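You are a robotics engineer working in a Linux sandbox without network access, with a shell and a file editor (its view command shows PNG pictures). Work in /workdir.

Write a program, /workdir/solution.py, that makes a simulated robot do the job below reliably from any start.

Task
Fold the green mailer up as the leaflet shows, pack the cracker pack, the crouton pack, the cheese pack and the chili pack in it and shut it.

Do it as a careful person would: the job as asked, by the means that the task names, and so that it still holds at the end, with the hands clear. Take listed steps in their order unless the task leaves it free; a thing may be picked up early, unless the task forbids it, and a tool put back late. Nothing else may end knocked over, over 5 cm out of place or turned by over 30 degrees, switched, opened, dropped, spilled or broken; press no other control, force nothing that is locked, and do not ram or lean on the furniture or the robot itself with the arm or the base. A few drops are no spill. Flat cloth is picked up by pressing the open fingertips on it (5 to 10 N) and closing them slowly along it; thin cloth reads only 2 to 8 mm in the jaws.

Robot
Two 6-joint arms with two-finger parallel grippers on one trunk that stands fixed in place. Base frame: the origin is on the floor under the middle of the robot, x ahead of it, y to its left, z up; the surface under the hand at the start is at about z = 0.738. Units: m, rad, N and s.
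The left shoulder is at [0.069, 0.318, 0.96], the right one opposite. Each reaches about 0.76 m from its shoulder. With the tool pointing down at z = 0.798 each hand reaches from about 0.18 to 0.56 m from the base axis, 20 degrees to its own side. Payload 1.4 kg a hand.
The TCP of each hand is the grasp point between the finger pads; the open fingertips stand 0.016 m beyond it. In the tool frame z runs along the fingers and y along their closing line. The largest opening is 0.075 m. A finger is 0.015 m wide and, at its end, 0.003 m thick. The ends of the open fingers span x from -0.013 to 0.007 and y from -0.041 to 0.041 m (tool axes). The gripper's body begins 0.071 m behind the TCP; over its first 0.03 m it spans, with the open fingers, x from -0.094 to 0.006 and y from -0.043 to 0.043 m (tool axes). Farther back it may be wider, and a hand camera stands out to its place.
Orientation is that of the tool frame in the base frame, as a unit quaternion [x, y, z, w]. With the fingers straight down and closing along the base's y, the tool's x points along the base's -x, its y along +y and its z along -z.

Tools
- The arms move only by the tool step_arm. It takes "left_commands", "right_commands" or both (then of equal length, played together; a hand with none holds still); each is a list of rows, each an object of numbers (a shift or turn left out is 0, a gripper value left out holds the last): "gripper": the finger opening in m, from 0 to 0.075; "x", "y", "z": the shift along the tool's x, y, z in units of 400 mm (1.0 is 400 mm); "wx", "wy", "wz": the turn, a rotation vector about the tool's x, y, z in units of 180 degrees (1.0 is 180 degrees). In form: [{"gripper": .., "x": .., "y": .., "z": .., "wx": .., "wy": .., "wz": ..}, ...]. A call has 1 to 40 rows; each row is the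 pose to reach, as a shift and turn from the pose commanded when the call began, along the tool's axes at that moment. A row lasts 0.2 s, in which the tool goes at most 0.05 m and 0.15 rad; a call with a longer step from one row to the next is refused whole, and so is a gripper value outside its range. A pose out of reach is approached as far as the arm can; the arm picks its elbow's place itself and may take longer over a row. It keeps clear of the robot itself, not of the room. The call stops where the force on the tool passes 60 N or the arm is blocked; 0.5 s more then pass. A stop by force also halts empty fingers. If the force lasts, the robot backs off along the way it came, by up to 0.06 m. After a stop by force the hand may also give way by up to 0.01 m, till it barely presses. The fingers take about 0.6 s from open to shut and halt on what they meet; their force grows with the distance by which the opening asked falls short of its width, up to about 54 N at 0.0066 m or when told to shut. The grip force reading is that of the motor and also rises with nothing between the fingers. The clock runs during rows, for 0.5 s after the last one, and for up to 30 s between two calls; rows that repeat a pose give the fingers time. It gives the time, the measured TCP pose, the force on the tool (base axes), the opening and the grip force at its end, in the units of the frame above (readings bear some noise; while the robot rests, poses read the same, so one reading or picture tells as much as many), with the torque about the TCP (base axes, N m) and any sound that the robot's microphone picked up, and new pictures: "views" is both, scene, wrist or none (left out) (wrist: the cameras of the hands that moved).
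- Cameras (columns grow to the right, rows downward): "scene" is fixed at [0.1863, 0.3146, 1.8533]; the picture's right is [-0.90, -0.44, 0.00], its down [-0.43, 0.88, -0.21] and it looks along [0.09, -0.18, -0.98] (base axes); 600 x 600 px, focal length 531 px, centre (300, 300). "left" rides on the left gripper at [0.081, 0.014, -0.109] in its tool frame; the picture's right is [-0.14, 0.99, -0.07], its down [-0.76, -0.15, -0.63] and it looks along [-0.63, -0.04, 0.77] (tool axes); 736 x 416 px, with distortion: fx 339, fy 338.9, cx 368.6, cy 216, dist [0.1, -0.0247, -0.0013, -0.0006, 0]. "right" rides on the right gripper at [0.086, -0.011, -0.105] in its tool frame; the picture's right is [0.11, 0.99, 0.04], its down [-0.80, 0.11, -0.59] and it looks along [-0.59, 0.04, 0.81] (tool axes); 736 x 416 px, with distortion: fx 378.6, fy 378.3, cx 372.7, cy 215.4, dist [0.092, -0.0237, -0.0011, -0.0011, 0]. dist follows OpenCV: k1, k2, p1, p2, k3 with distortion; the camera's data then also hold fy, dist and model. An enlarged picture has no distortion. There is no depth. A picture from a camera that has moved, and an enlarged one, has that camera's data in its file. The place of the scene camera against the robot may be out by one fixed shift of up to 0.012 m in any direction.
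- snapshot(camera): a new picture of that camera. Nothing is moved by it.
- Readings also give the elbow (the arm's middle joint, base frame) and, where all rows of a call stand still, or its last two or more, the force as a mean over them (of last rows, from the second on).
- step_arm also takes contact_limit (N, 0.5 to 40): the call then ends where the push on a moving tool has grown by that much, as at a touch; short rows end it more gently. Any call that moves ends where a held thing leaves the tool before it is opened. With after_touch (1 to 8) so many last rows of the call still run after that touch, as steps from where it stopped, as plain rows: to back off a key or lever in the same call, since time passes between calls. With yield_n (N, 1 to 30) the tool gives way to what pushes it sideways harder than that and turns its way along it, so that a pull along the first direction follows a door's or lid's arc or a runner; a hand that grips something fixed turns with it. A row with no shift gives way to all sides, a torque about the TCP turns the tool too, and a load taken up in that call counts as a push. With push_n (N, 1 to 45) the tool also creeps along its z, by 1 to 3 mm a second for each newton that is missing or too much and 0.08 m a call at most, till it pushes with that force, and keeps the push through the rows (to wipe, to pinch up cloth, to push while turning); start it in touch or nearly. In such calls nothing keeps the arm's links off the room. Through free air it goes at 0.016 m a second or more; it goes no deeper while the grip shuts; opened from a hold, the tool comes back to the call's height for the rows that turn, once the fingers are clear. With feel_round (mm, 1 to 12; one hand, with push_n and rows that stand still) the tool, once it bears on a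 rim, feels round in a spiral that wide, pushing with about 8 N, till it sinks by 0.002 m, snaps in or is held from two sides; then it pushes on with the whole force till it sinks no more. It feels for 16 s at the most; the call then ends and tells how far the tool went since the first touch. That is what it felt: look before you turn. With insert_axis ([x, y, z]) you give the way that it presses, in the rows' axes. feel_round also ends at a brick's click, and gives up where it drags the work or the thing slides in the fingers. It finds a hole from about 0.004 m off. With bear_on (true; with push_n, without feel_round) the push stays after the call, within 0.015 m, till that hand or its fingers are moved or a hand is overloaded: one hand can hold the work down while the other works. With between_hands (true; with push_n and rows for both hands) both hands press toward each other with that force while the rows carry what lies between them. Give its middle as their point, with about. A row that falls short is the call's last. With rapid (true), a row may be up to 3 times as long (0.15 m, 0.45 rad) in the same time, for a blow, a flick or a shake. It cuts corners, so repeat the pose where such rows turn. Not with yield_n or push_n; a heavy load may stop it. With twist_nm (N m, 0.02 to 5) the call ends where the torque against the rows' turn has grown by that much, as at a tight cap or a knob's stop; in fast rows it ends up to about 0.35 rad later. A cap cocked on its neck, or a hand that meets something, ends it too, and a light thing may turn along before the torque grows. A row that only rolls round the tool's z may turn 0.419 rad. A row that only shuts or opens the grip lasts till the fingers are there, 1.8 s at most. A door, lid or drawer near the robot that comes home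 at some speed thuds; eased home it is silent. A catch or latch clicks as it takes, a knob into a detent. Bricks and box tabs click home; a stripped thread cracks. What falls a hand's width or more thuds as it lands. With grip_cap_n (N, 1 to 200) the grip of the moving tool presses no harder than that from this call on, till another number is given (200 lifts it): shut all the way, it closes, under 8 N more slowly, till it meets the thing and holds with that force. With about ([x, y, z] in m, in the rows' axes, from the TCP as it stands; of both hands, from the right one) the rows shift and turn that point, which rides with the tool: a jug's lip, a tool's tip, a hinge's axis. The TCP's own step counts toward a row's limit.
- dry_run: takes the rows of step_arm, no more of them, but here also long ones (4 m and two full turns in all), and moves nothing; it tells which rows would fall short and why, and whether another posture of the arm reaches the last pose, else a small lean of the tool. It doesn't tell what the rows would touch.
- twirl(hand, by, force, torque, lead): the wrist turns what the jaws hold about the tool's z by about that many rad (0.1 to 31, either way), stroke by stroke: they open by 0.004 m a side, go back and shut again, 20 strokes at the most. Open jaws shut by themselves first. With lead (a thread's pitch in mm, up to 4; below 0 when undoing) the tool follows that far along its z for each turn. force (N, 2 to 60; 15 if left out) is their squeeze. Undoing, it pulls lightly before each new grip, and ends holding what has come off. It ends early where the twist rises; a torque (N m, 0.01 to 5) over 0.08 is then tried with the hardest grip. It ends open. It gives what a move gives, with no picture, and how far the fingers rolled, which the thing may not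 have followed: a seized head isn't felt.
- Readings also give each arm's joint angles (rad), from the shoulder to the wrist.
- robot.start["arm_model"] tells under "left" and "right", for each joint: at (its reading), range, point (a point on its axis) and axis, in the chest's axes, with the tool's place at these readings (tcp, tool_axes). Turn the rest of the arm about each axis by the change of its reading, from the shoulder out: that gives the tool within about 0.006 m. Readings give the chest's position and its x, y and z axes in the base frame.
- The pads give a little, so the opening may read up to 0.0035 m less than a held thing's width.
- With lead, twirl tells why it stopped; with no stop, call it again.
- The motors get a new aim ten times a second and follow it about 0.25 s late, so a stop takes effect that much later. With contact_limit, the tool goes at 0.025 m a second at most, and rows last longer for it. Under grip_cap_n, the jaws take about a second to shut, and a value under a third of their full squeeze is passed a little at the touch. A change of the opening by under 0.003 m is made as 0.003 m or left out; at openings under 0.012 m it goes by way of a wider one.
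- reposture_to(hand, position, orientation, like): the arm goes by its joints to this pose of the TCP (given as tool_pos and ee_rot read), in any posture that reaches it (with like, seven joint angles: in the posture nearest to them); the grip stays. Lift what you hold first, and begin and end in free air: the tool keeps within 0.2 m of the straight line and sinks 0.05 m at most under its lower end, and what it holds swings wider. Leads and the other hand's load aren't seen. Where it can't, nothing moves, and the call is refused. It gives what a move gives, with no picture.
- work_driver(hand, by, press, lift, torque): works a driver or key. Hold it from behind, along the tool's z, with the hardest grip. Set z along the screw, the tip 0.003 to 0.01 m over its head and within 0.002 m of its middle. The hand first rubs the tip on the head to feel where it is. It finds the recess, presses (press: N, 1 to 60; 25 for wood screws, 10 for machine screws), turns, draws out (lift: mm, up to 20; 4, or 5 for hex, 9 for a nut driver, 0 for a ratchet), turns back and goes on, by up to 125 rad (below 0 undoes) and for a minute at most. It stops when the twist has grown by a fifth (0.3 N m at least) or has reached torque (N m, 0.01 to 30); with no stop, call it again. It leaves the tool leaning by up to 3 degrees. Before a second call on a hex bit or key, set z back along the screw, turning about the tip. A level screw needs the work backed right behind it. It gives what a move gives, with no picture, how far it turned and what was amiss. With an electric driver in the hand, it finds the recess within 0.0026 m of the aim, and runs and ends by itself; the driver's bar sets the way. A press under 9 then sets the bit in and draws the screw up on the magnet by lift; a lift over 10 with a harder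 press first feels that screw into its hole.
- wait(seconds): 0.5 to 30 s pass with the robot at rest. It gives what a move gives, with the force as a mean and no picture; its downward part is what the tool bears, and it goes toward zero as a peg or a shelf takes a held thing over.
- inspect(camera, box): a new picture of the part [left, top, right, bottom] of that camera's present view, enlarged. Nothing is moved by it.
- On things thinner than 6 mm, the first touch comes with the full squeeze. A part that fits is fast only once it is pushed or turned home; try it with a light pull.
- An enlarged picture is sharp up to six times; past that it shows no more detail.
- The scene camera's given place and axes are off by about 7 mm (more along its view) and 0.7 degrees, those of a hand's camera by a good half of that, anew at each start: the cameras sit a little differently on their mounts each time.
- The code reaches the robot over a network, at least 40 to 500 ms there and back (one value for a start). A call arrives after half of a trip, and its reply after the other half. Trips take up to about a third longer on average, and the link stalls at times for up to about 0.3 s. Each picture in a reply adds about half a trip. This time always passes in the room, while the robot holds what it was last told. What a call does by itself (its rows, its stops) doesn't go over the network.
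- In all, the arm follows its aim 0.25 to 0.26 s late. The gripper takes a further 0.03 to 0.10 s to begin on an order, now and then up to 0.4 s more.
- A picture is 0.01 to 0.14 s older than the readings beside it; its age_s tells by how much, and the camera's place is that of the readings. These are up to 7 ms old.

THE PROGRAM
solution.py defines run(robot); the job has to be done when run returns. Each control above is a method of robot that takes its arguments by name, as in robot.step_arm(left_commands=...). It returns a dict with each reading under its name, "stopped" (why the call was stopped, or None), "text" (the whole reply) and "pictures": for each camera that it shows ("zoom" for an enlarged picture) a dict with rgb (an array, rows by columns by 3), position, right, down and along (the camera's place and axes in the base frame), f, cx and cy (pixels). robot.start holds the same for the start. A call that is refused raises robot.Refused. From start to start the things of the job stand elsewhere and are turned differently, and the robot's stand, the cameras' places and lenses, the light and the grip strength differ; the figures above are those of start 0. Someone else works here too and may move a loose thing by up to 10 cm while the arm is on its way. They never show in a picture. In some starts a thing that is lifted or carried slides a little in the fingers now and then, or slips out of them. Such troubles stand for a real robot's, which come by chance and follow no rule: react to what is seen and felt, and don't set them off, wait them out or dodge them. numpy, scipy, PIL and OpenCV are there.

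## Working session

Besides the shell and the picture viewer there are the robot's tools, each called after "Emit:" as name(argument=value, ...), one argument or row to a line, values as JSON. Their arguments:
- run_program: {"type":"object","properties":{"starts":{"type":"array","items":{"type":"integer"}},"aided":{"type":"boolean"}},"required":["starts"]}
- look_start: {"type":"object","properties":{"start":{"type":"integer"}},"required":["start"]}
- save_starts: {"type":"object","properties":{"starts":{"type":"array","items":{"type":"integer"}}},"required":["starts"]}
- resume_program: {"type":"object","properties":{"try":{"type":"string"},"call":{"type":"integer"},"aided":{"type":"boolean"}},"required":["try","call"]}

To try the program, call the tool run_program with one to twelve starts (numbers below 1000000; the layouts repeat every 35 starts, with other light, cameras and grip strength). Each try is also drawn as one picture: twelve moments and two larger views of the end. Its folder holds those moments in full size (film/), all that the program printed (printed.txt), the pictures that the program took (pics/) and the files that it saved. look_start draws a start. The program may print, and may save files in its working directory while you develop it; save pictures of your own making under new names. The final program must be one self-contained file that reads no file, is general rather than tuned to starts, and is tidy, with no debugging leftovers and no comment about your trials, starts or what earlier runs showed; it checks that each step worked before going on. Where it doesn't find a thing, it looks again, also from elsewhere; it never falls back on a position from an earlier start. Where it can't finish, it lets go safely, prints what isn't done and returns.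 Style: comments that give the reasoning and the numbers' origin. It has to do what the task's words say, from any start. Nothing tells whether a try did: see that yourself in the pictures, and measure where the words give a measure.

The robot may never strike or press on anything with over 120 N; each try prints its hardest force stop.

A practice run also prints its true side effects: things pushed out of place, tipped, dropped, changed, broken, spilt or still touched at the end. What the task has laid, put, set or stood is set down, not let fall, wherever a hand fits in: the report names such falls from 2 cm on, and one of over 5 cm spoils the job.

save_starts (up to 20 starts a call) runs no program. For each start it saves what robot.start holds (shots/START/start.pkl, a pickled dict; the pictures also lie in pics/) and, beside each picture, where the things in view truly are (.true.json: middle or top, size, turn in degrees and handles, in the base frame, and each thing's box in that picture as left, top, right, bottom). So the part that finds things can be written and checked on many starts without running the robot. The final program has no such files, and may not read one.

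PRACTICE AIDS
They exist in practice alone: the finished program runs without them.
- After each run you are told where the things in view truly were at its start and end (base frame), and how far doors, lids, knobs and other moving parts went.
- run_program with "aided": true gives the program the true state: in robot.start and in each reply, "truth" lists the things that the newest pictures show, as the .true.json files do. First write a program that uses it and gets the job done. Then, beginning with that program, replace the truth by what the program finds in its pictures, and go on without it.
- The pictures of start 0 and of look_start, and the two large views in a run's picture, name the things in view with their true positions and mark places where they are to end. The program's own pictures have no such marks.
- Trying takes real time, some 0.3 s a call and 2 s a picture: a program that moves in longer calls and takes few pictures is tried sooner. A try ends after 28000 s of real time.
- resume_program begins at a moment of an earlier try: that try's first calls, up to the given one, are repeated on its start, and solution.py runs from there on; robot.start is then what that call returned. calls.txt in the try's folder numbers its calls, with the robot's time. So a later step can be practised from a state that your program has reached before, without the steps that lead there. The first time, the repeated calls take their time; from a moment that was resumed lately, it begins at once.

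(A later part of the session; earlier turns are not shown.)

```bash
cd /workdir && cat src/d_fold.py && cat dev/g2.py && cat dev/hook.py && cat dev/lg.sh
```

```text
# ---------------------------------------------------------------- folding

# Postures of the hand that holds: its lean, how far that is toward the lid, and its roll.
LOW, LEANING, STEEP = (55, 15, 32), (40, 0, 0), (20, 0, 90)


class Crease:
    """The circle about a crease, in the mailer's frame: out along the flat panel, then up."""

    def __init__(self, centre, out, length, up=UP):
        self.centre, self.out, self.up = np.array(centre, float), np.array(out, float), up
        self.length = length

    def along(self, angle):
        return cos(angle) * self.out + sin(angle) * self.up

    def at(self, angle, radius, behind=0.0):
        return self.centre + radius * self.along(angle) - behind * self.along(angle + 90)

    def angle_of(self, point):
        way = point - self.centre
        return (heading((way @ self.out, way @ self.up)) + 90) % 360 - 90

    def push(self, angle, radius, rest=0.0):
        """The force that folds it this far from where it rests. A new crease is a spring for 13
        degrees, a folded one for more; past that it yields at 1.2 N mm per mm of its length."""
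        share = np.clip((angle - rest) / (13 + 0.8 * rest), 0, 1)
        return 1.2 * self.length / radius * share * self.along(angle + 90)


class Folder(Bench):
    """Folds the tray. Card springs back by nearly half, so what has to stand by itself is
    folded well past its place; and the light blank is held down for every fold."""

    def look(self, sides=(LEFT, RIGHT), target=None, also=(), **ranges):
        """Measures where the mailer stands and the named creases, each within its range."""
        self.withdraw(target, sides)
        views = [self.rig.view(side) for side in sides]
        ranges = {name.replace("_", " "): span for name, span in ranges.items()}
        mailer = self.mailer
        for blurs in ((8, 4), (4, 2)):
            for name, (low, high) in ranges.items():
                mailer = mailer.scanned(views, [{name: a} for a in np.arange(low, high + 1, 3.0)], blurs[1])
            mailer = mailer.fitted(views, STANCE + tuple(ranges) + also, blurs)
        self.mailer = mailer
        return views

    def hold_down(self, side, x, y, posture=LEANING, press=20):
        """Presses the board down at this point, the hand leaning out of the other's way."""
        lean, toward, roll = side * np.array(posture)
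        axes = rz(toward) @ ry(lean) @ downward(roll - toward - 90)
        aim = self.mailer.aim((x, y, BOARD), axes, pace=10)
        self.come_down(side, *[replace(aim, force=-f * UP) for f in (0, 3, press)], height=110)

    def let_go(self, side, by=110 * UP):
        self.lift_off(side, by)
        self.withdraw(sides=[side])

    def prise(self, side, crease, radius, rest, axes):
        """Lifts a panel that lies (nearly) flat, so that it keeps a gap to get under.

        No finger fits under it. The jaws open, and the outer finger's pad, which grips twice as
        well as its back, pushes on the edge toward the crease and takes it up by friction."""
        def aim(angle, push, down=0.0, back=0):
            force = crease.push(angle, radius, rest) - push * crease.along(angle) - down * UP
            return self.mailer.aim(crease.at(angle, radius + back) - pad - depth * UP, axes, force,
                                   grip=74, pace=6)

        axes = turn(np.radians(5) * np.cross(UP, crease.out)) @ axes    # the other finger just clears
        pad = 37 * axes[:, 1] * np.sign(axes[:, 1] @ crease.out)
        depth = crease.at(rest, radius)[2]
        push = 2.5 + 3 * crease.length / radius
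        self.come_down(side, *[aim(rest, 0, 2.5, 7)] * 3, aim(rest, push, 2.5),
                       *[aim(rest, push, 1)] * 2, height=45)
        self.rig.go(side, *[aim(a, push) for a in np.linspace(rest, 50, 12)[1:]], aim(50, push))
        self.lift_off(side, self.mailer.axes @ (15 * crease.out + (20 * side, 0, 30)))

    def fold_over(self, side, crease, radius, rest, axes, goal, seconds):
        """Pushes a panel that stands off the table over to the goal and keeps it there."""
        def under(a, back=0):
            """The fingertip hangs past the panel's edge, which rests on the finger's side."""
            tip = crease.at(a, radius) + (4 + back) * crease.out + depth * axes[:, 2]
            force = crease.push(a, radius, rest) - 4 * np.clip((45 - a) / 30, 0, 1) * crease.along(a)
            return self.mailer.aim(tip, axes, force * (not back), pace=10)

        def over(a, gain=1.0):
            return self.mailer.aim(crease.at(a, lever, 1.5 + 2.5 * sin(a)), axes,
                                   gain * crease.push(a, lever, rest), pace=8)

        lever = radius - 16
        depth = min(crease.at(rest, radius)[2], 16)
        before = under(rest, 9 + 0.2 * rest)
        self.come_down(side, before, before, *map(under, np.arange(rest, 85, 10)),
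                       *[over(a, 0.8) for a in np.linspace(95, goal, 6)], height=45)
        # The arm is a soft spring, so the force is trimmed till the fingertip is where it belongs.
        gain = 0.8
        for _ in range(2 + seconds // 2):
            reached = crease.angle_of(self.mailer.local(self.arms[side].place()[0]))
            lag = np.radians(crease.angle_of(self.mailer.local(over(goal).tip)) - reached) * lever
            gain = np.clip(gain + 0.3 * lag / np.linalg.norm(crease.push(goal, lever)), 0, 3)
            self.rig.go(side, *[over(goal, gain)] * 5)
        self.rig.go(side, *[over(a, gain * share) for a, share in ((goal - 20, 0.6), (100, 0.2))],
                    under(70, 12), under(70, 20).shifted(35 * UP, pace=30))

    def stand_up(self, name, side, fold, hold, wanted, goals):
        """Folds a panel, by fold(rest, goal), till it stands at the wanted angle by itself."""
        goal = goals[0]
        self.hold_down(-side, *hold)
        for _ in range(10):
            self.look([side], **{name: (0, 110)})
            rest = self.mailer[name]
            if rest >= wanted:
                break
            if rest > 60:
                goal = min(goal + 1.6 * (wanted + 3 - rest), goals[1])
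            fold(rest, goal)
        self.let_go(-side)
        if self.mailer[name] < wanted - 10:
            raise Trouble(f"the {name} won't stay folded")

    def raise_flat(self, side, crease, radius, axes, seconds, rest, goal):
        if rest > 11:
            self.fold_over(side, crease, radius, rest, ry(15 * side) @ axes, goal, seconds)
        else:
            self.prise(side, crease, radius, max(rest, 0), axes)

    def front_wall(self):
        # Past 135 degrees its ears would meet the flat side walls; there it is kept, and creeps.
        fold = partial(self.raise_flat, LEFT, Crease((-25, -64, 1.5), (0, -1, 0), 200), 62.4, downward(180), 24)
        self.stand_up("front wall", LEFT, fold, (18, 30, LOW, 32), 77, (135, 137))

    def back_ear(self, side):
        fold = partial(self.raise_flat, side, Crease((100 * side, 90, 1.5), (side, 0, 0), 59), 59.5, downward(-90), 0)
        hold = (0, 90) if side == LEFT else (-55, 90, STEEP)     # clear of the left ear, once that stands
        self.stand_up(SIDE_NAME[side] + " back ear", side, fold, hold, 80, (155, 172))

    def front_ear(self, side):
        def sweep(rest, goal):
            wall = Crease((100 * side, -64, 1.5), (0, -1, 0), 200)
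            stands = self.mailer["front wall"]
            crease = Crease(wall.at(stands, 20), (side, 0, 0), 59, wall.along(stands + 90))
            # Leaning outward by 43 degrees sets the fingers' sloping edge upright.
            axes = rx(90 - stands) @ ry(43 * side) @ downward(90 * side - 90)

            def aim(angle, share=1.0):
                return self.mailer.aim(crease.at(angle, 42, 5), axes, share * crease.push(angle, 42, rest), pace=9)

            self.come_down(side, aim(rest - 30), *map(aim, np.linspace(rest - 20, goal, 14)), height=75)
            self.rig.go(side, *[aim(goal)] * 10)
            self.rig.go(side, *[aim(a, (a - 80) / 100) for a in np.linspace(goal, 60, 6)],
                        aim(50).shifted(75 * UP, force=0 * UP, pace=30))

        self.stand_up(SIDE_NAME[side] + " front ear", side, sweep, (-30 * side, 20), 80, (158, 185))

    def back_wall(self):
        """The right hand raises the back wall by its ear, and stays there holding the box.

        With its ears in, this wall can't be folded past upright, so it stands only while held."""
        crease = Crease((100 + 40 * cos(self.mailer["right back ear"]), 64, 1.5), (0, 1, 0), 200)

        def aim(angle, lean, press=0, **more):
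            # The grip's middle is 57 mm from the crease, 52 degrees ahead of the wall.
            axes = rx(lean) @ downward(-90)
            force = np.linalg.norm(crease.push(angle, 57)) * crease.along(angle + 142) - press * UP
            return self.mailer.aim(crease.at(angle + 52, 57) + 10 * axes[:, 2], axes, force,
                                   **{"pace": 8, **more})

        lean = next((a for a in range(0, 30, 5) if self.arms[RIGHT].margin(aim(0, a)) > 0.15), 30)
        self.hold_down(LEFT, -35, 30, STEEP)
        start = aim(0, lean, grip=34)
        self.rig.go(RIGHT, start.shifted(90 * UP, swing=True, pace=40), replace(start, pace=15), start)
        # Lightly gripped, the ear turns in the fingers while the wall is still easy to move.
        self.rig.go(RIGHT, aim(0, lean), grip_cap_n=5)
        self.rig.go(RIGHT, *[aim(a, lean) for a in np.linspace(8, 45 + lean, 6)])
        self.rig.go(RIGHT, aim(45 + lean, lean), grip_cap_n=30)
        crease.centre[0] = 100
        self.rig.go(RIGHT, *[aim(a, a - 45) for a in np.linspace(50 + lean, 91, 6)], aim(91, 46, 10))
        self.let_go(LEFT, self.mailer.axes @ (0, 0, 110))

    def side_wall(self, side):
        """Raises the outer wall, rolls the inner one over the ears and squeezes its tabs home."""
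        outer, top, inner = (f"{SIDE_NAME[side]} {part}" for part in ("outer wall", "wall top", "inner wall"))

        def aim(out, up, grip=48, tilt=0, force=(0, 0), pace=10):
            """The inner finger's tip at this distance out from the floor's crease."""
            axes = ry(tilt * side) @ rx(32) @ downward(-90)      # leaning clear of the lid
            tip = np.array([side * (103.2 + out), -3, up]) - side * grip / 2 * axes[:, 1]
            return self.mailer.aim(tip, axes, (-side * force[0], 0, -force[1]), grip=grip, pace=pace)

        self.prise(side, Crease((170 * side, 10, 1.5), (side, 0, 0), 64), 64, 0, downward(-90))
        self.look([side], **{inner: (0, 60)})
        self.rig.go(side, replace(aim(150, 80, 0), swing=True, pace=40), aim(150, 5, 0, pace=20),
                    aim(128, 5, 0, force=(1, 0)), aim(112, 22, 0, force=(1, 0)),
                    aim(60, 25, 0, force=(1.5, 0)), *[aim(5, 42, 0, force=(3, 0))] * 15)
        self.rig.go(side, aim(5, 42, force=(3, 0)), aim(-8, 82, force=(2, 0), tilt=10),
                    aim(-30, 80, tilt=20, force=(2, 1.5)), aim(-35, 62, tilt=20, force=(1.5, 2.5)))
        self.rig.go(side, aim(-34, 30, tilt=10, force=(2, 2.5)))
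        self.rig.go(side, aim(-20, 22, 24, force=(2, 1)), aim(-8, 20, 10, force=(2, 1)))
        self.rig.go(side, replace(self.arms[side].aim, grip=0), grip_cap_n=30)


def main(job):
    trace(job)
    job.front_wall();check(job,'fw')
    job.front_ear(LEFT);job.front_ear(RIGHT);check(job,'fe')
    job.back_ear(LEFT);job.back_ear(RIGHT);check(job,'be')
# ---------------- dev hooks
import pickle, base64, zlib, builtins, time, traceback, sys
np.set_printoptions(precision=1,suppress=True,linewidth=200)
_log=open('log.txt','w')
def log(*a): builtins.print(*a,file=_log,flush=True)
ABBR=lambda n:''.join(w[0] for w in n.split())
class Proxy:
    def __init__(s,r,n=0):
        s.r=r;s.start=r.start;s.Refused=r.Refused;s.n=n;s.T={};s.fresh=[];s.take(r.start)
    def take(s,r):
        s.last=r if 'left_tool_pos' in r else s.last
        t=r.get('truth')
        if t:
            if isinstance(t,dict): t=t.get('things',t)
            for x in t: s.T[x['name']]=x
            s.fresh=[x['name'] for x in t]
    def __getattr__(s,name):
        def f(**k):
            s.n+=1
            try: r=getattr(s.r,name)(**k)
            except s.Refused as e: log('   > REFUSED',s.n,name,str(e)[:150]); raise
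            s.take(r)
            if name in('step_arm','reposture_to'):
                for l in r['text'].split('\n'):
                    if l.strip() and not l.startswith(('t:','left_','right_','chest','left joints','right joints')): log('   >',s.n,l[:130])
            return r
        return f
def truth(job,tag=''):
    T=PX.T;m=job.mailer
    o='%s #%d t=%.0f est(%.1f %.1f %.1f) '%(tag,PX.n,PX.last['t'],m['x'],m['y'],m['yaw'])
    if 'green mailer' in PX.fresh: t=T['green mailer'];o+='d(%.1f %.1f %.1f %.1f) tilt%g '%(t['centre'][0]*1000-m['x'],t['centre'][1]*1000-m['y'],t['foot_top_z'][0]*1000-m['z'],wrap(t['yaw']-m['yaw']),t['tilt'])
    for n in list(PANELS)[1:]:
        k='green mailer '+n;t=T[k]['now'] if k in PX.fresh else None
        if abs(m[n])>1 or abs(t or 0)>1: o+='%s=%s/%.0f '%(ABBR(n),'?' if t is None else '%.0f'%t,m[n])
    log(o)
def hand(job,side,tag=''):
    a=job.arms[side];p,R=a.place();m=job.mailer
    log('  ',tag,a.name[0],'tip',m.local(p),'off',(p-a.aim.tip)@m.axes,'F',np.array(PX.last[a.name+'_ft_force'])@m.axes,'w %.1f'%a.width)
def zoom(job,P=(0,0,40),size=380):
    if not hasattr(job,'_cam'): job._cam=job.rig.overview()
    v=job._cam;p=job.mailer.at(*P);u=v.pixels(p);h=min(size*v.lens[0,0]/((p-v.position)@v.axes[:,2])/2,299);u=np.clip(u,h,600-h)
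    PX.inspect(camera='scene',box=[int(u[0]-h),int(u[1]-h),int(u[0]+h),int(u[1]+h)])
def plain(o):
    if isinstance(o,Thing): return ('T',type(o).__name__,dict(o))
    if isinstance(o,View): return ('O','View',dict(lens=o.lens,position=o.position,axes=o.axes))
    if isinstance(o,(Aim,Arm,Table)): return ('O',type(o).__name__,{k:plain(v) for k,v in vars(o).items() if k!='grid'})
    if isinstance(o,list): return [plain(x) for x in o]
    if isinstance(o,dict): return {k:plain(v) for k,v in o.items()}
    return o
def unplain(o):
    if isinstance(o,tuple) and len(o)==3 and isinstance(o[0],str):
        c=globals()[o[1]]
        if o[0]=='T': return c(o[2])
        x=c.__new__(c);vars(x).update(unplain(o[2]));return x
    if isinstance(o,list): return [unplain(x) for x in o]
    if isinstance(o,dict): return {k:unplain(v) for k,v in o.items()}
    return o
def check(job,name):
    job.rig.wait(.5)
    pickle.dump((PX.n,plain({k:v for k,v in vars(job).items() if k not in('rig','batches')})),open('ck_%s.pkl'%name,'wb'));truth(job,'CK '+name)
def begin(robot,cls):
    global PX
    n,d=pickle.loads(zlib.decompress(base64.b64decode(STATE))) if STATE else (0,None)
    PX=Proxy(robot,n);job=cls(PX)
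    if d:
        vars(job).update(unplain(d));job.rig.arms=job.arms;[vars(a).setdefault('trim',np.zeros(6)) for a in job.arms.values()];job.table.grid=table_grid(job.mailer['z'])
    return job
_move=Rig.move
def _m(self,paths,**o):
    for s,p in paths.items():
        g=[self.arms[s].margin(a) for a in p]
        if min(g)<0: log('   > LIMIT',PX.n+1,SIDE_NAME[s],np.argmin(g),np.degrees(self.arms[s].command(p[int(np.argmin(g))])),sys._getframe(2).f_code.co_name)
    return _move(self,paths,**o)
Rig.move=_m
def overlay(thing,views,name):
    ims=[]
    for v in views:
        d=thing.draw(v);x=v.rgb[...,::-1].copy();x[(d==1)&(v.mask<.5)&(v.known>0)]=(0,0,255);x[(d==0)&(v.mask>.5)&(v.known>0)]=(255,0,0);ims.append(x)
    H=max(i.shape[0] for i in ims);cv2.imwrite('ov_%03d_%s.jpg'%(PX.n,name),np.hstack([np.pad(i,((0,H-i.shape[0]),(0,0),(0,0))) for i in ims]))
def tablemap(job,goal):
    t=job.table;x=np.dstack([t.top*120]*3).astype(np.uint8)
    x[panel_at(job.mailer.local(t.grid))>=0]=(0,160,0);x[panel_at(goal.local(t.grid))>=0]+=np.uint8((100,0,0))
    a=t.grid@t.ahead;x[(abs(a-t.edge)<3)|(abs(a-t.leaflet)<3)]=(0,255,255)
    for p in job.packs: l=abs(p.local(t.grid));x[(l[...,0]<p['length']/2)&(l[...,1]<p['width']/2)]=(0,0,255)
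    cv2.imwrite('map.png',x.transpose(1,0,2)[::-1,::-1])
    log('table yaw',t.yaw,'edge %.0f leaflet %.0f'%(t.edge,t.leaflet),'goal',goal['x'],goal['y'],goal['yaw'],'packs',[np.array([p[k] for k in('x','y','yaw','length','width')]).round() for p in job.packs])
def run(robot):
    job=begin(robot,Job if 'Job' in globals() else Folder);t=time.time()
    try: main(job)
    except Trouble as e: log('TROUBLE',e)
    except Exception: log(traceback.format_exc()[-700:])
    log('real',round(time.time()-t),'cpu',round(time.process_time()))
def trace(job,zooms=(),size=330,P=(0,0,30)):
    """log truth after every move; zoom after moves made by the named functions"""
    mv=Rig.move
    def m(self,paths,**o):
        f=sys._getframe(1);f=f.f_back if f.f_code.co_name=='go' else f
        if f.f_code.co_name=='come_down' and f.f_lineno-f.f_code.co_firstlineno>4: f=f.f_back
        r=mv(self,paths,**o);name=f.f_code.co_name
        if name not in('withdraw','calibrate','sweep','come_down','settle','lift_off'):
            s=list(paths)[0];a=job.arms[s];p=a.place()[0];M=job.mailer;T=PX.T
            o='  #%d %s:%d %s tip%s off%s w%.0f '%(PX.n,name,f.f_lineno-f.f_code.co_firstlineno,a.name[0],M.local(p).round().astype(int),((p-a.aim.tip)@M.axes).round().astype(int),a.width)
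            o+='F%s '%push(job,s)
            if 'green mailer' in PX.fresh: t=T['green mailer'];d=M.local(np.array(t['centre'])*1000);o+='d(%.0f %.0f %.0f)%s '%(d[0],d[1],wrap(t['yaw']-M['yaw']),' TILT%d'%t['tilt'] if t['tilt'] else '')
            o+=' '.join('%s=%.0f'%(ABBR(n[13:]),T[n]['now']) for n in sorted(PX.fresh) if abs(T[n].get('now',0))>1)
            log(o.replace('[ ','[').replace('[ ','[').replace('   ',' ').replace('  ',' '))
            if name in zooms: zoom(job,P,size)
        return r
    Rig.move=m
    lk=Folder.look
    def look(self,*a,**k):
        t=time.process_time();v=lk(self,*a,**k);truth(self,'LOOK %.1fs'%(time.process_time()-t));overlay(self.mailer,v,'look');return v
    Folder.look=look
def push(job,s):
    a=job.arms[s];w=1/np.array([170,500,300,40,45,40.]);return (np.linalg.lstsq(a.chain(a.read)[2]*w[:,None],w*JOINT_SPRING*(a.command(a.aim)-a.trim-a.read),rcond=None)[0]@job.mailer.axes).round(1)
#!/bin/bash
# lg.sh [run] : log with runs of the same code line thinned to first and last
r=$(ls -d runs/${1:-}* | tail -1)
awk '{k=$2; if(k==p && $1 ~ /^#/){l=$0} else {if(l!="")print l; l=""; print} p=k} END{if(l!="")print l}' $r/log.txt | cut -c1-${W:-150}
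```

Emit:
resume_program(
  try="018_start8",
  call=127,
  aided=true,
)

```text
start 8: the program ran to its end; ended at 505 s after 125 calls; force stops 0; side effects: none; picture: runs/031_start8/film.png
truly, at the start (base frame, m): green mailer middle [0.374, 0.178, 0.75], turned -50.0 degrees; cracker pack middle [0.361, -0.101, 0.757], turned 89.0 degrees; green mailer inside top [0.377, 0.18, 0.751], turned -50.0 degrees; crouton pack middle [0.461, 0.555, 0.757], turned -126.0 degrees; cheese pack middle [0.566, 0.522, 0.757], turned -176.0 degrees; chili pack middle [0.421, -0.282, 0.757], turned 89.0 degrees; green mailer left outer wall middle [0.287, 0.281, 0.75], turned to 0.0 degrees (shut 90.0, open 0.0); green mailer left wall top middle [0.265, 0.308, 0.75], turned to 0.0 degrees (shut 90.0, open 0.0); green mailer left front ear middle [0.219, 0.216, 0.75], turned to -0.0 degrees (shut 90.0, open 0.0); green mailer left inner wall middle [0.243, 0.334, 0.75], turned to 0.0 degrees (shut 90.0, open 0.0); green mailer left back ear middle [0.363, 0.337, 0.75], turned to 0.0 degrees (shut 90.0, open 0.0); green mailer front wall middle [0.301, 0.116, 0.75], turned to 0.0 degrees (shut 90.0, open 0.0); green mailer right front ear middle [0.384, 0.019, 0.75], turned to -0.0 degrees (shut 90.0, open 0.0); green mailer back wall middle [0.447, 0.239, 0.75], turned to -0.0 degrees (shut 90.0, open 0.0); green mailer left lid wing middle [0.446, 0.389, 0.75], turned to 0.0 degrees (shut 90.0, open 0.0); green mailer right outer wall middle [0.461, 0.074, 0.75], turned to 0.0 degrees (shut 90.0, open 0.0)
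truly, at the end (base frame, m): green mailer middle [0.38, -0.003, 0.75], turned -90.0 degrees; cracker pack middle [0.42, -0.402, 0.757], turned -13.0 degrees; green mailer inside top [0.384, -0.003, 0.751], turned -90.0 degrees; crouton pack middle [0.461, 0.555, 0.757], turned -126.0 degrees; cheese pack middle [0.566, 0.522, 0.757], turned -176.0 degrees; chili pack middle [0.494, -0.327, 0.757], turned 176.0 degrees; green mailer right front ear middle [0.308, -0.132, 0.779], turned to -1.3 degrees (shut 90.0, open 0.0); green mailer left front ear middle [0.334, 0.096, 0.787], turned to 90.4 degrees (shut 90.0, open 0.0); green mailer left wall top middle [0.379, 0.167, 0.75], turned to 0.3 degrees (shut 90.0, open 0.0); green mailer left inner wall middle [0.378, 0.201, 0.75], turned to 0.3 degrees (shut 90.0, open 0.0); green mailer right wall top middle [0.381, -0.173, 0.75], turned to -0.0 degrees (shut 90.0, open 0.0); green mailer left outer wall middle [0.379, 0.132, 0.75], turned to 0.0 degrees (shut 90.0, open 0.0); green mailer right inner wall middle [0.381, -0.207, 0.75], turned to -0.0 degrees (shut 90.0, open 0.0); green mailer right outer wall middle [0.381, -0.138, 0.75], turned to 0.1 degrees (shut 90.0, open 0.0); green mailer front wall middle [0.307, -0.004, 0.78], turned to 73.6 degrees (shut 90.0, open 0.0); green mailer left back ear middle [0.473, 0.098, 0.778], turned to 88.5 degrees (shut 90.0, open 0.0)
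truly, parts that move: green mailer left outer wall turns from 90 (shut) to 0 (open) degrees: 0 at the start, 0 to 0.5 on the way, 0 at the end; green mailer left wall top turns from 90 (shut) to 0 (open) degrees: 0 at the start, 0 to 0.4 on the way, 0.3 at the end; green mailer left front ear turns from 90 (shut) to 0 (open) degrees: -0 at the start, -1.4 to 160.5 on the way, 90.4 at the end; green mailer left inner wall turns from 90 (shut) to 0 (open) degrees: 0 at the start, 0 to 0.4 on the way, 0.3 at the end; green mailer left back ear turns from 90 (shut) to 0 (open) degrees: 0 at the start, 0 to 155.2 on the way, 88.5 at the end; green mailer front wall turns from 90 (shut) to 0 (open) degrees: 0 at the start, 0 to 135 on the way, 73.6 at the end; green mailer right front ear turns from 90 (shut) to 0 (open) degrees: -0 at the start, -1.4 to -0 on the way, -1.3 at the end; green mailer back wall turns from 90 (shut) to 0 (open) degrees: -0 at the start, -0.2 to -0 on the way, -0 at the end
```

```bash
cd /workdir && W=170 dev/lg.sh | head -120
```

```text
 #131 hold_down:5 r tip[23 27 -7] off[5 -3 -10] w0 F[-1.2 0.4 -32.6] d(-1 -2 1) 
LOOK 0.2s #133 t=259 est(365.8 0.3 -87.1) d(-0.8 2.7 -3.1 1.1) tilt0 
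 #137 prise:14 l tip[-28 -73 5] off[-3 16 2] w75 F[0.7 8.6 1.5] d(-0 10 -1) 
 #138 prise:16 l tip[-30 -63 34] off[-5 5 -17] w75 F[0.2 7.9 3. ] d(-1 12 -1) fw=29
LOOK 0.3s #141 t=276 est(380.1 1.2 -89.3) d(-2.1 0.8 -3.1 0.3) tilt0 fw=10/9 
 #144 prise:14 l tip[-27 -78 5] off[-2 10 2] w75 F[0.5 10. -3.4] d(0 4 0) fw=11
 #145 prise:16 l tip[-29 -66 29] off[-4 1 -12] w75 F[0.1 9.1 -0.6] d(-1 5 -1) fw=36
LOOK 0.2s #148 t=292 est(387.1 0.7 -90.5) d(-2.1 1.3 -3.1 0.5) tilt0 fw=15/15 
 #152 fold_over:15 l tip[-21 -31 38] off[4 3 1] w0 F[-0.7 2.4 -1.8] d(-1 -2 0) fw=135
 #153 fold_over:23 l tip[-21 -31 38] off[4 3 1] w0 F[-0.6 2.2 -1.9] d(-1 -2 0) fw=135 lfe=-1 rfe=-1
 #166 fold_over:23 l tip[-21 -32 38] off[4 2 2] w0 F[-0.7 0.6 -0.6] d(-1 -2 0) fw=134 lfe=-1 rfe=-1
 #167 fold_over:24 l tip[-23 -111 73] off[-2 -1 -6] w0 F[-0.7 -0.2 3.7] d(-1 -2 0) fw=80 lfe=-1 rfe=-1
LOOK 0.2s #169 t=330 est(389.5 0.0 -89.9) d(-4.5 2.0 -3.1 -0.1) tilt0 fw=80/78 rfe=-1/0 
CK fw #172 t=339 est(389.5 0.0 -89.9) d(-8.5 -2.0 -3.1 -0.1) tilt0 fw=80/78 lfe=-1/0 rfe=-1/0 
 #175 hold_down:5 r tip[32 20 -1] off[2 0 -4] w0 F[0.1 0.3 -19.5] d(2 -10 -0) fw=80 rfe=-1
LOOK 0.3s #177 t=348 est(384.0 -3.5 -90.1) d(-4.0 1.5 -3.1 0.1) tilt0 fw=80/78 lfe=?/-1 rfe=-1/0 
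LOOK 0.2s #184 t=367 est(384.3 -5.8 -89.8) d(-4.3 3.8 -3.1 -0.2) tilt0 fw=74/78 lfe=90/90 rfe=-1/0 
 #192 hold_down:5 l tip[-31 19 -1] off[-1 -1 -4] w0 F[-0.9 -0.4 -18.3] d(-3 -4 -0) fw=74 lfe=90
LOOK 0.2s #194 t=385 est(385.7 -1.3 -90.9) d(-5.7 -1.7 -3.1 0.9) tilt0 fw=74/78 lfe=90/90 rfe=?/102 
CK fe #197 t=393 est(385.7 -1.3 -90.9) d(-5.7 -1.7 -3.1 0.9) tilt0 fw=74/78 lfe=90/90 rfe=-1/102 
 #201 hold_down:5 r tip[2 89 -2] off[2 -1 -5] w0 F[-0.9 0.9 -20.2] d(2 -6 1) fw=74 lfe=90
LOOK 0.2s #203 t=403 est(383.9 -6.6 -89.7) d(-3.9 3.6 -3.1 -0.3) tilt0 fw=74/78 lfe=90/90 rfe=?/102 
 #209 prise:14 l tip[-120 89 4] off[3 -1 1] w75 F[5.1 0.2 -2.1] d(-4 -4 -0) lfe=90
 #210 prise:16 l tip[-106 89 42] off[-5 -1 -7] w75 F[4.9 0. -1.2] d(-4 -4 -0) lbe=41 lfe=90
LOOK 0.2s #213 t=422 est(383.9 -7.1 -89.9) d(-3.9 4.1 -3.1 -0.1) tilt0 fw=74/78 lfe=90/90 lbe=16/15 rfe=?/102 
 #219 fold_over:15 l tip[-63 90 20] off[-2 0 -2] w0 F[0.9 0. -2. ] d(-4 -4 -0) lbe=155 lfe=90
 #220 fold_over:23 l tip[-63 90 21] off[-2 0 -2] w0 F[0.7 -0. -1.4] d(-4 -4 -0) lbe=155 lfe=90
 #221 fold_over:23 l tip[-63 90 21] off[-2 0 -2] w0 F[0.6 -0. -1.3] d(-4 -4 -0) lbe=155 lfe=90
 #222 fold_over:24 l tip[-141 90 69] off[-1 0 -8] w0 F[-0.6 -0.3 2.3] d(-4 -4 -0) lbe=88 lfe=90
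LOOK 0.3s #224 t=444 est(384.0 -7.4 -89.7) d(-4.0 4.4 -3.1 -0.3) tilt0 fw=74/78 lfe=90/90 lbe=88/89 rfe=?/102 
 #230 hold_down:5 l tip[-56 88 1] off[-1 -2 -2] w0 F[-0.2 -0.6 -18.1] d(-4 -4 -0) fw=74 lbe=88 lfe=90
LOOK 0.3s #232 t=460 est(386.1 -2.5 -90.8) d(-6.1 -0.5 -3.1 0.8) tilt0 fw=74/78 lfe=90/90 lbe=88/89 rfe=?/102 rbe=1/-4 
 #236 prise:14 r tip[120 87 4] off[-3 -3 0] w75 F[-4.7 0.2 -0.2] d(1 -6 1) lbe=88
 #237 prise:16 r tip[107 87 40] off[5 -3 -9] w75 F[-4.6 -0.1 0.3] d(1 -6 1) lbe=88 rbe=39
LOOK 0.2s #240 t=477 est(385.5 -1.8 -90.9) d(-5.5 -1.2 -3.1 0.9) tilt0 fw=74/78 lfe=90/90 lbe=88/89 rfe=?/102 rbe=16/15 
 #244 fold_over:15 r tip[63 90 22] off[2 0 0] w0 F[-0.8 -0. -1.8] d(1 -5 1) lbe=88 lfe=90 rbe=152
 #245 fold_over:23 r tip[63 90 22] off[2 0 0] w0 F[-0.9 -0. -2.2] d(1 -5 1) lbe=88 lfe=90 rbe=152
 #246 fold_over:23 r tip[63 90 22] off[1 0 -1] w0 F[-0.9 -0.1 -2.3] d(1 -5 1) lbe=88 lfe=90 rbe=153
 #247 fold_over:24 r tip[142 89 72] off[2 -1 -4] w0 F[-0.1 0.1 0.3] d(1 -5 1) lbe=88 rbe=87
LOOK 0.2s #249 t=497 est(385.9 -1.5 -90.8) d(-5.9 -1.5 -3.1 0.8) tilt0 fw=74/78 lfe=90/90 lbe=88/89 rfe=?/102 rbe=87/87 
CK be #252 t=505 est(385.9 -1.5 -90.8) d(-5.9 -1.5 -3.1 0.8) tilt0 fw=74/78 lfe=90/90 lbe=88/89 rfe=-1/102 rbe=?/87 
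real 260 cpu 5
```

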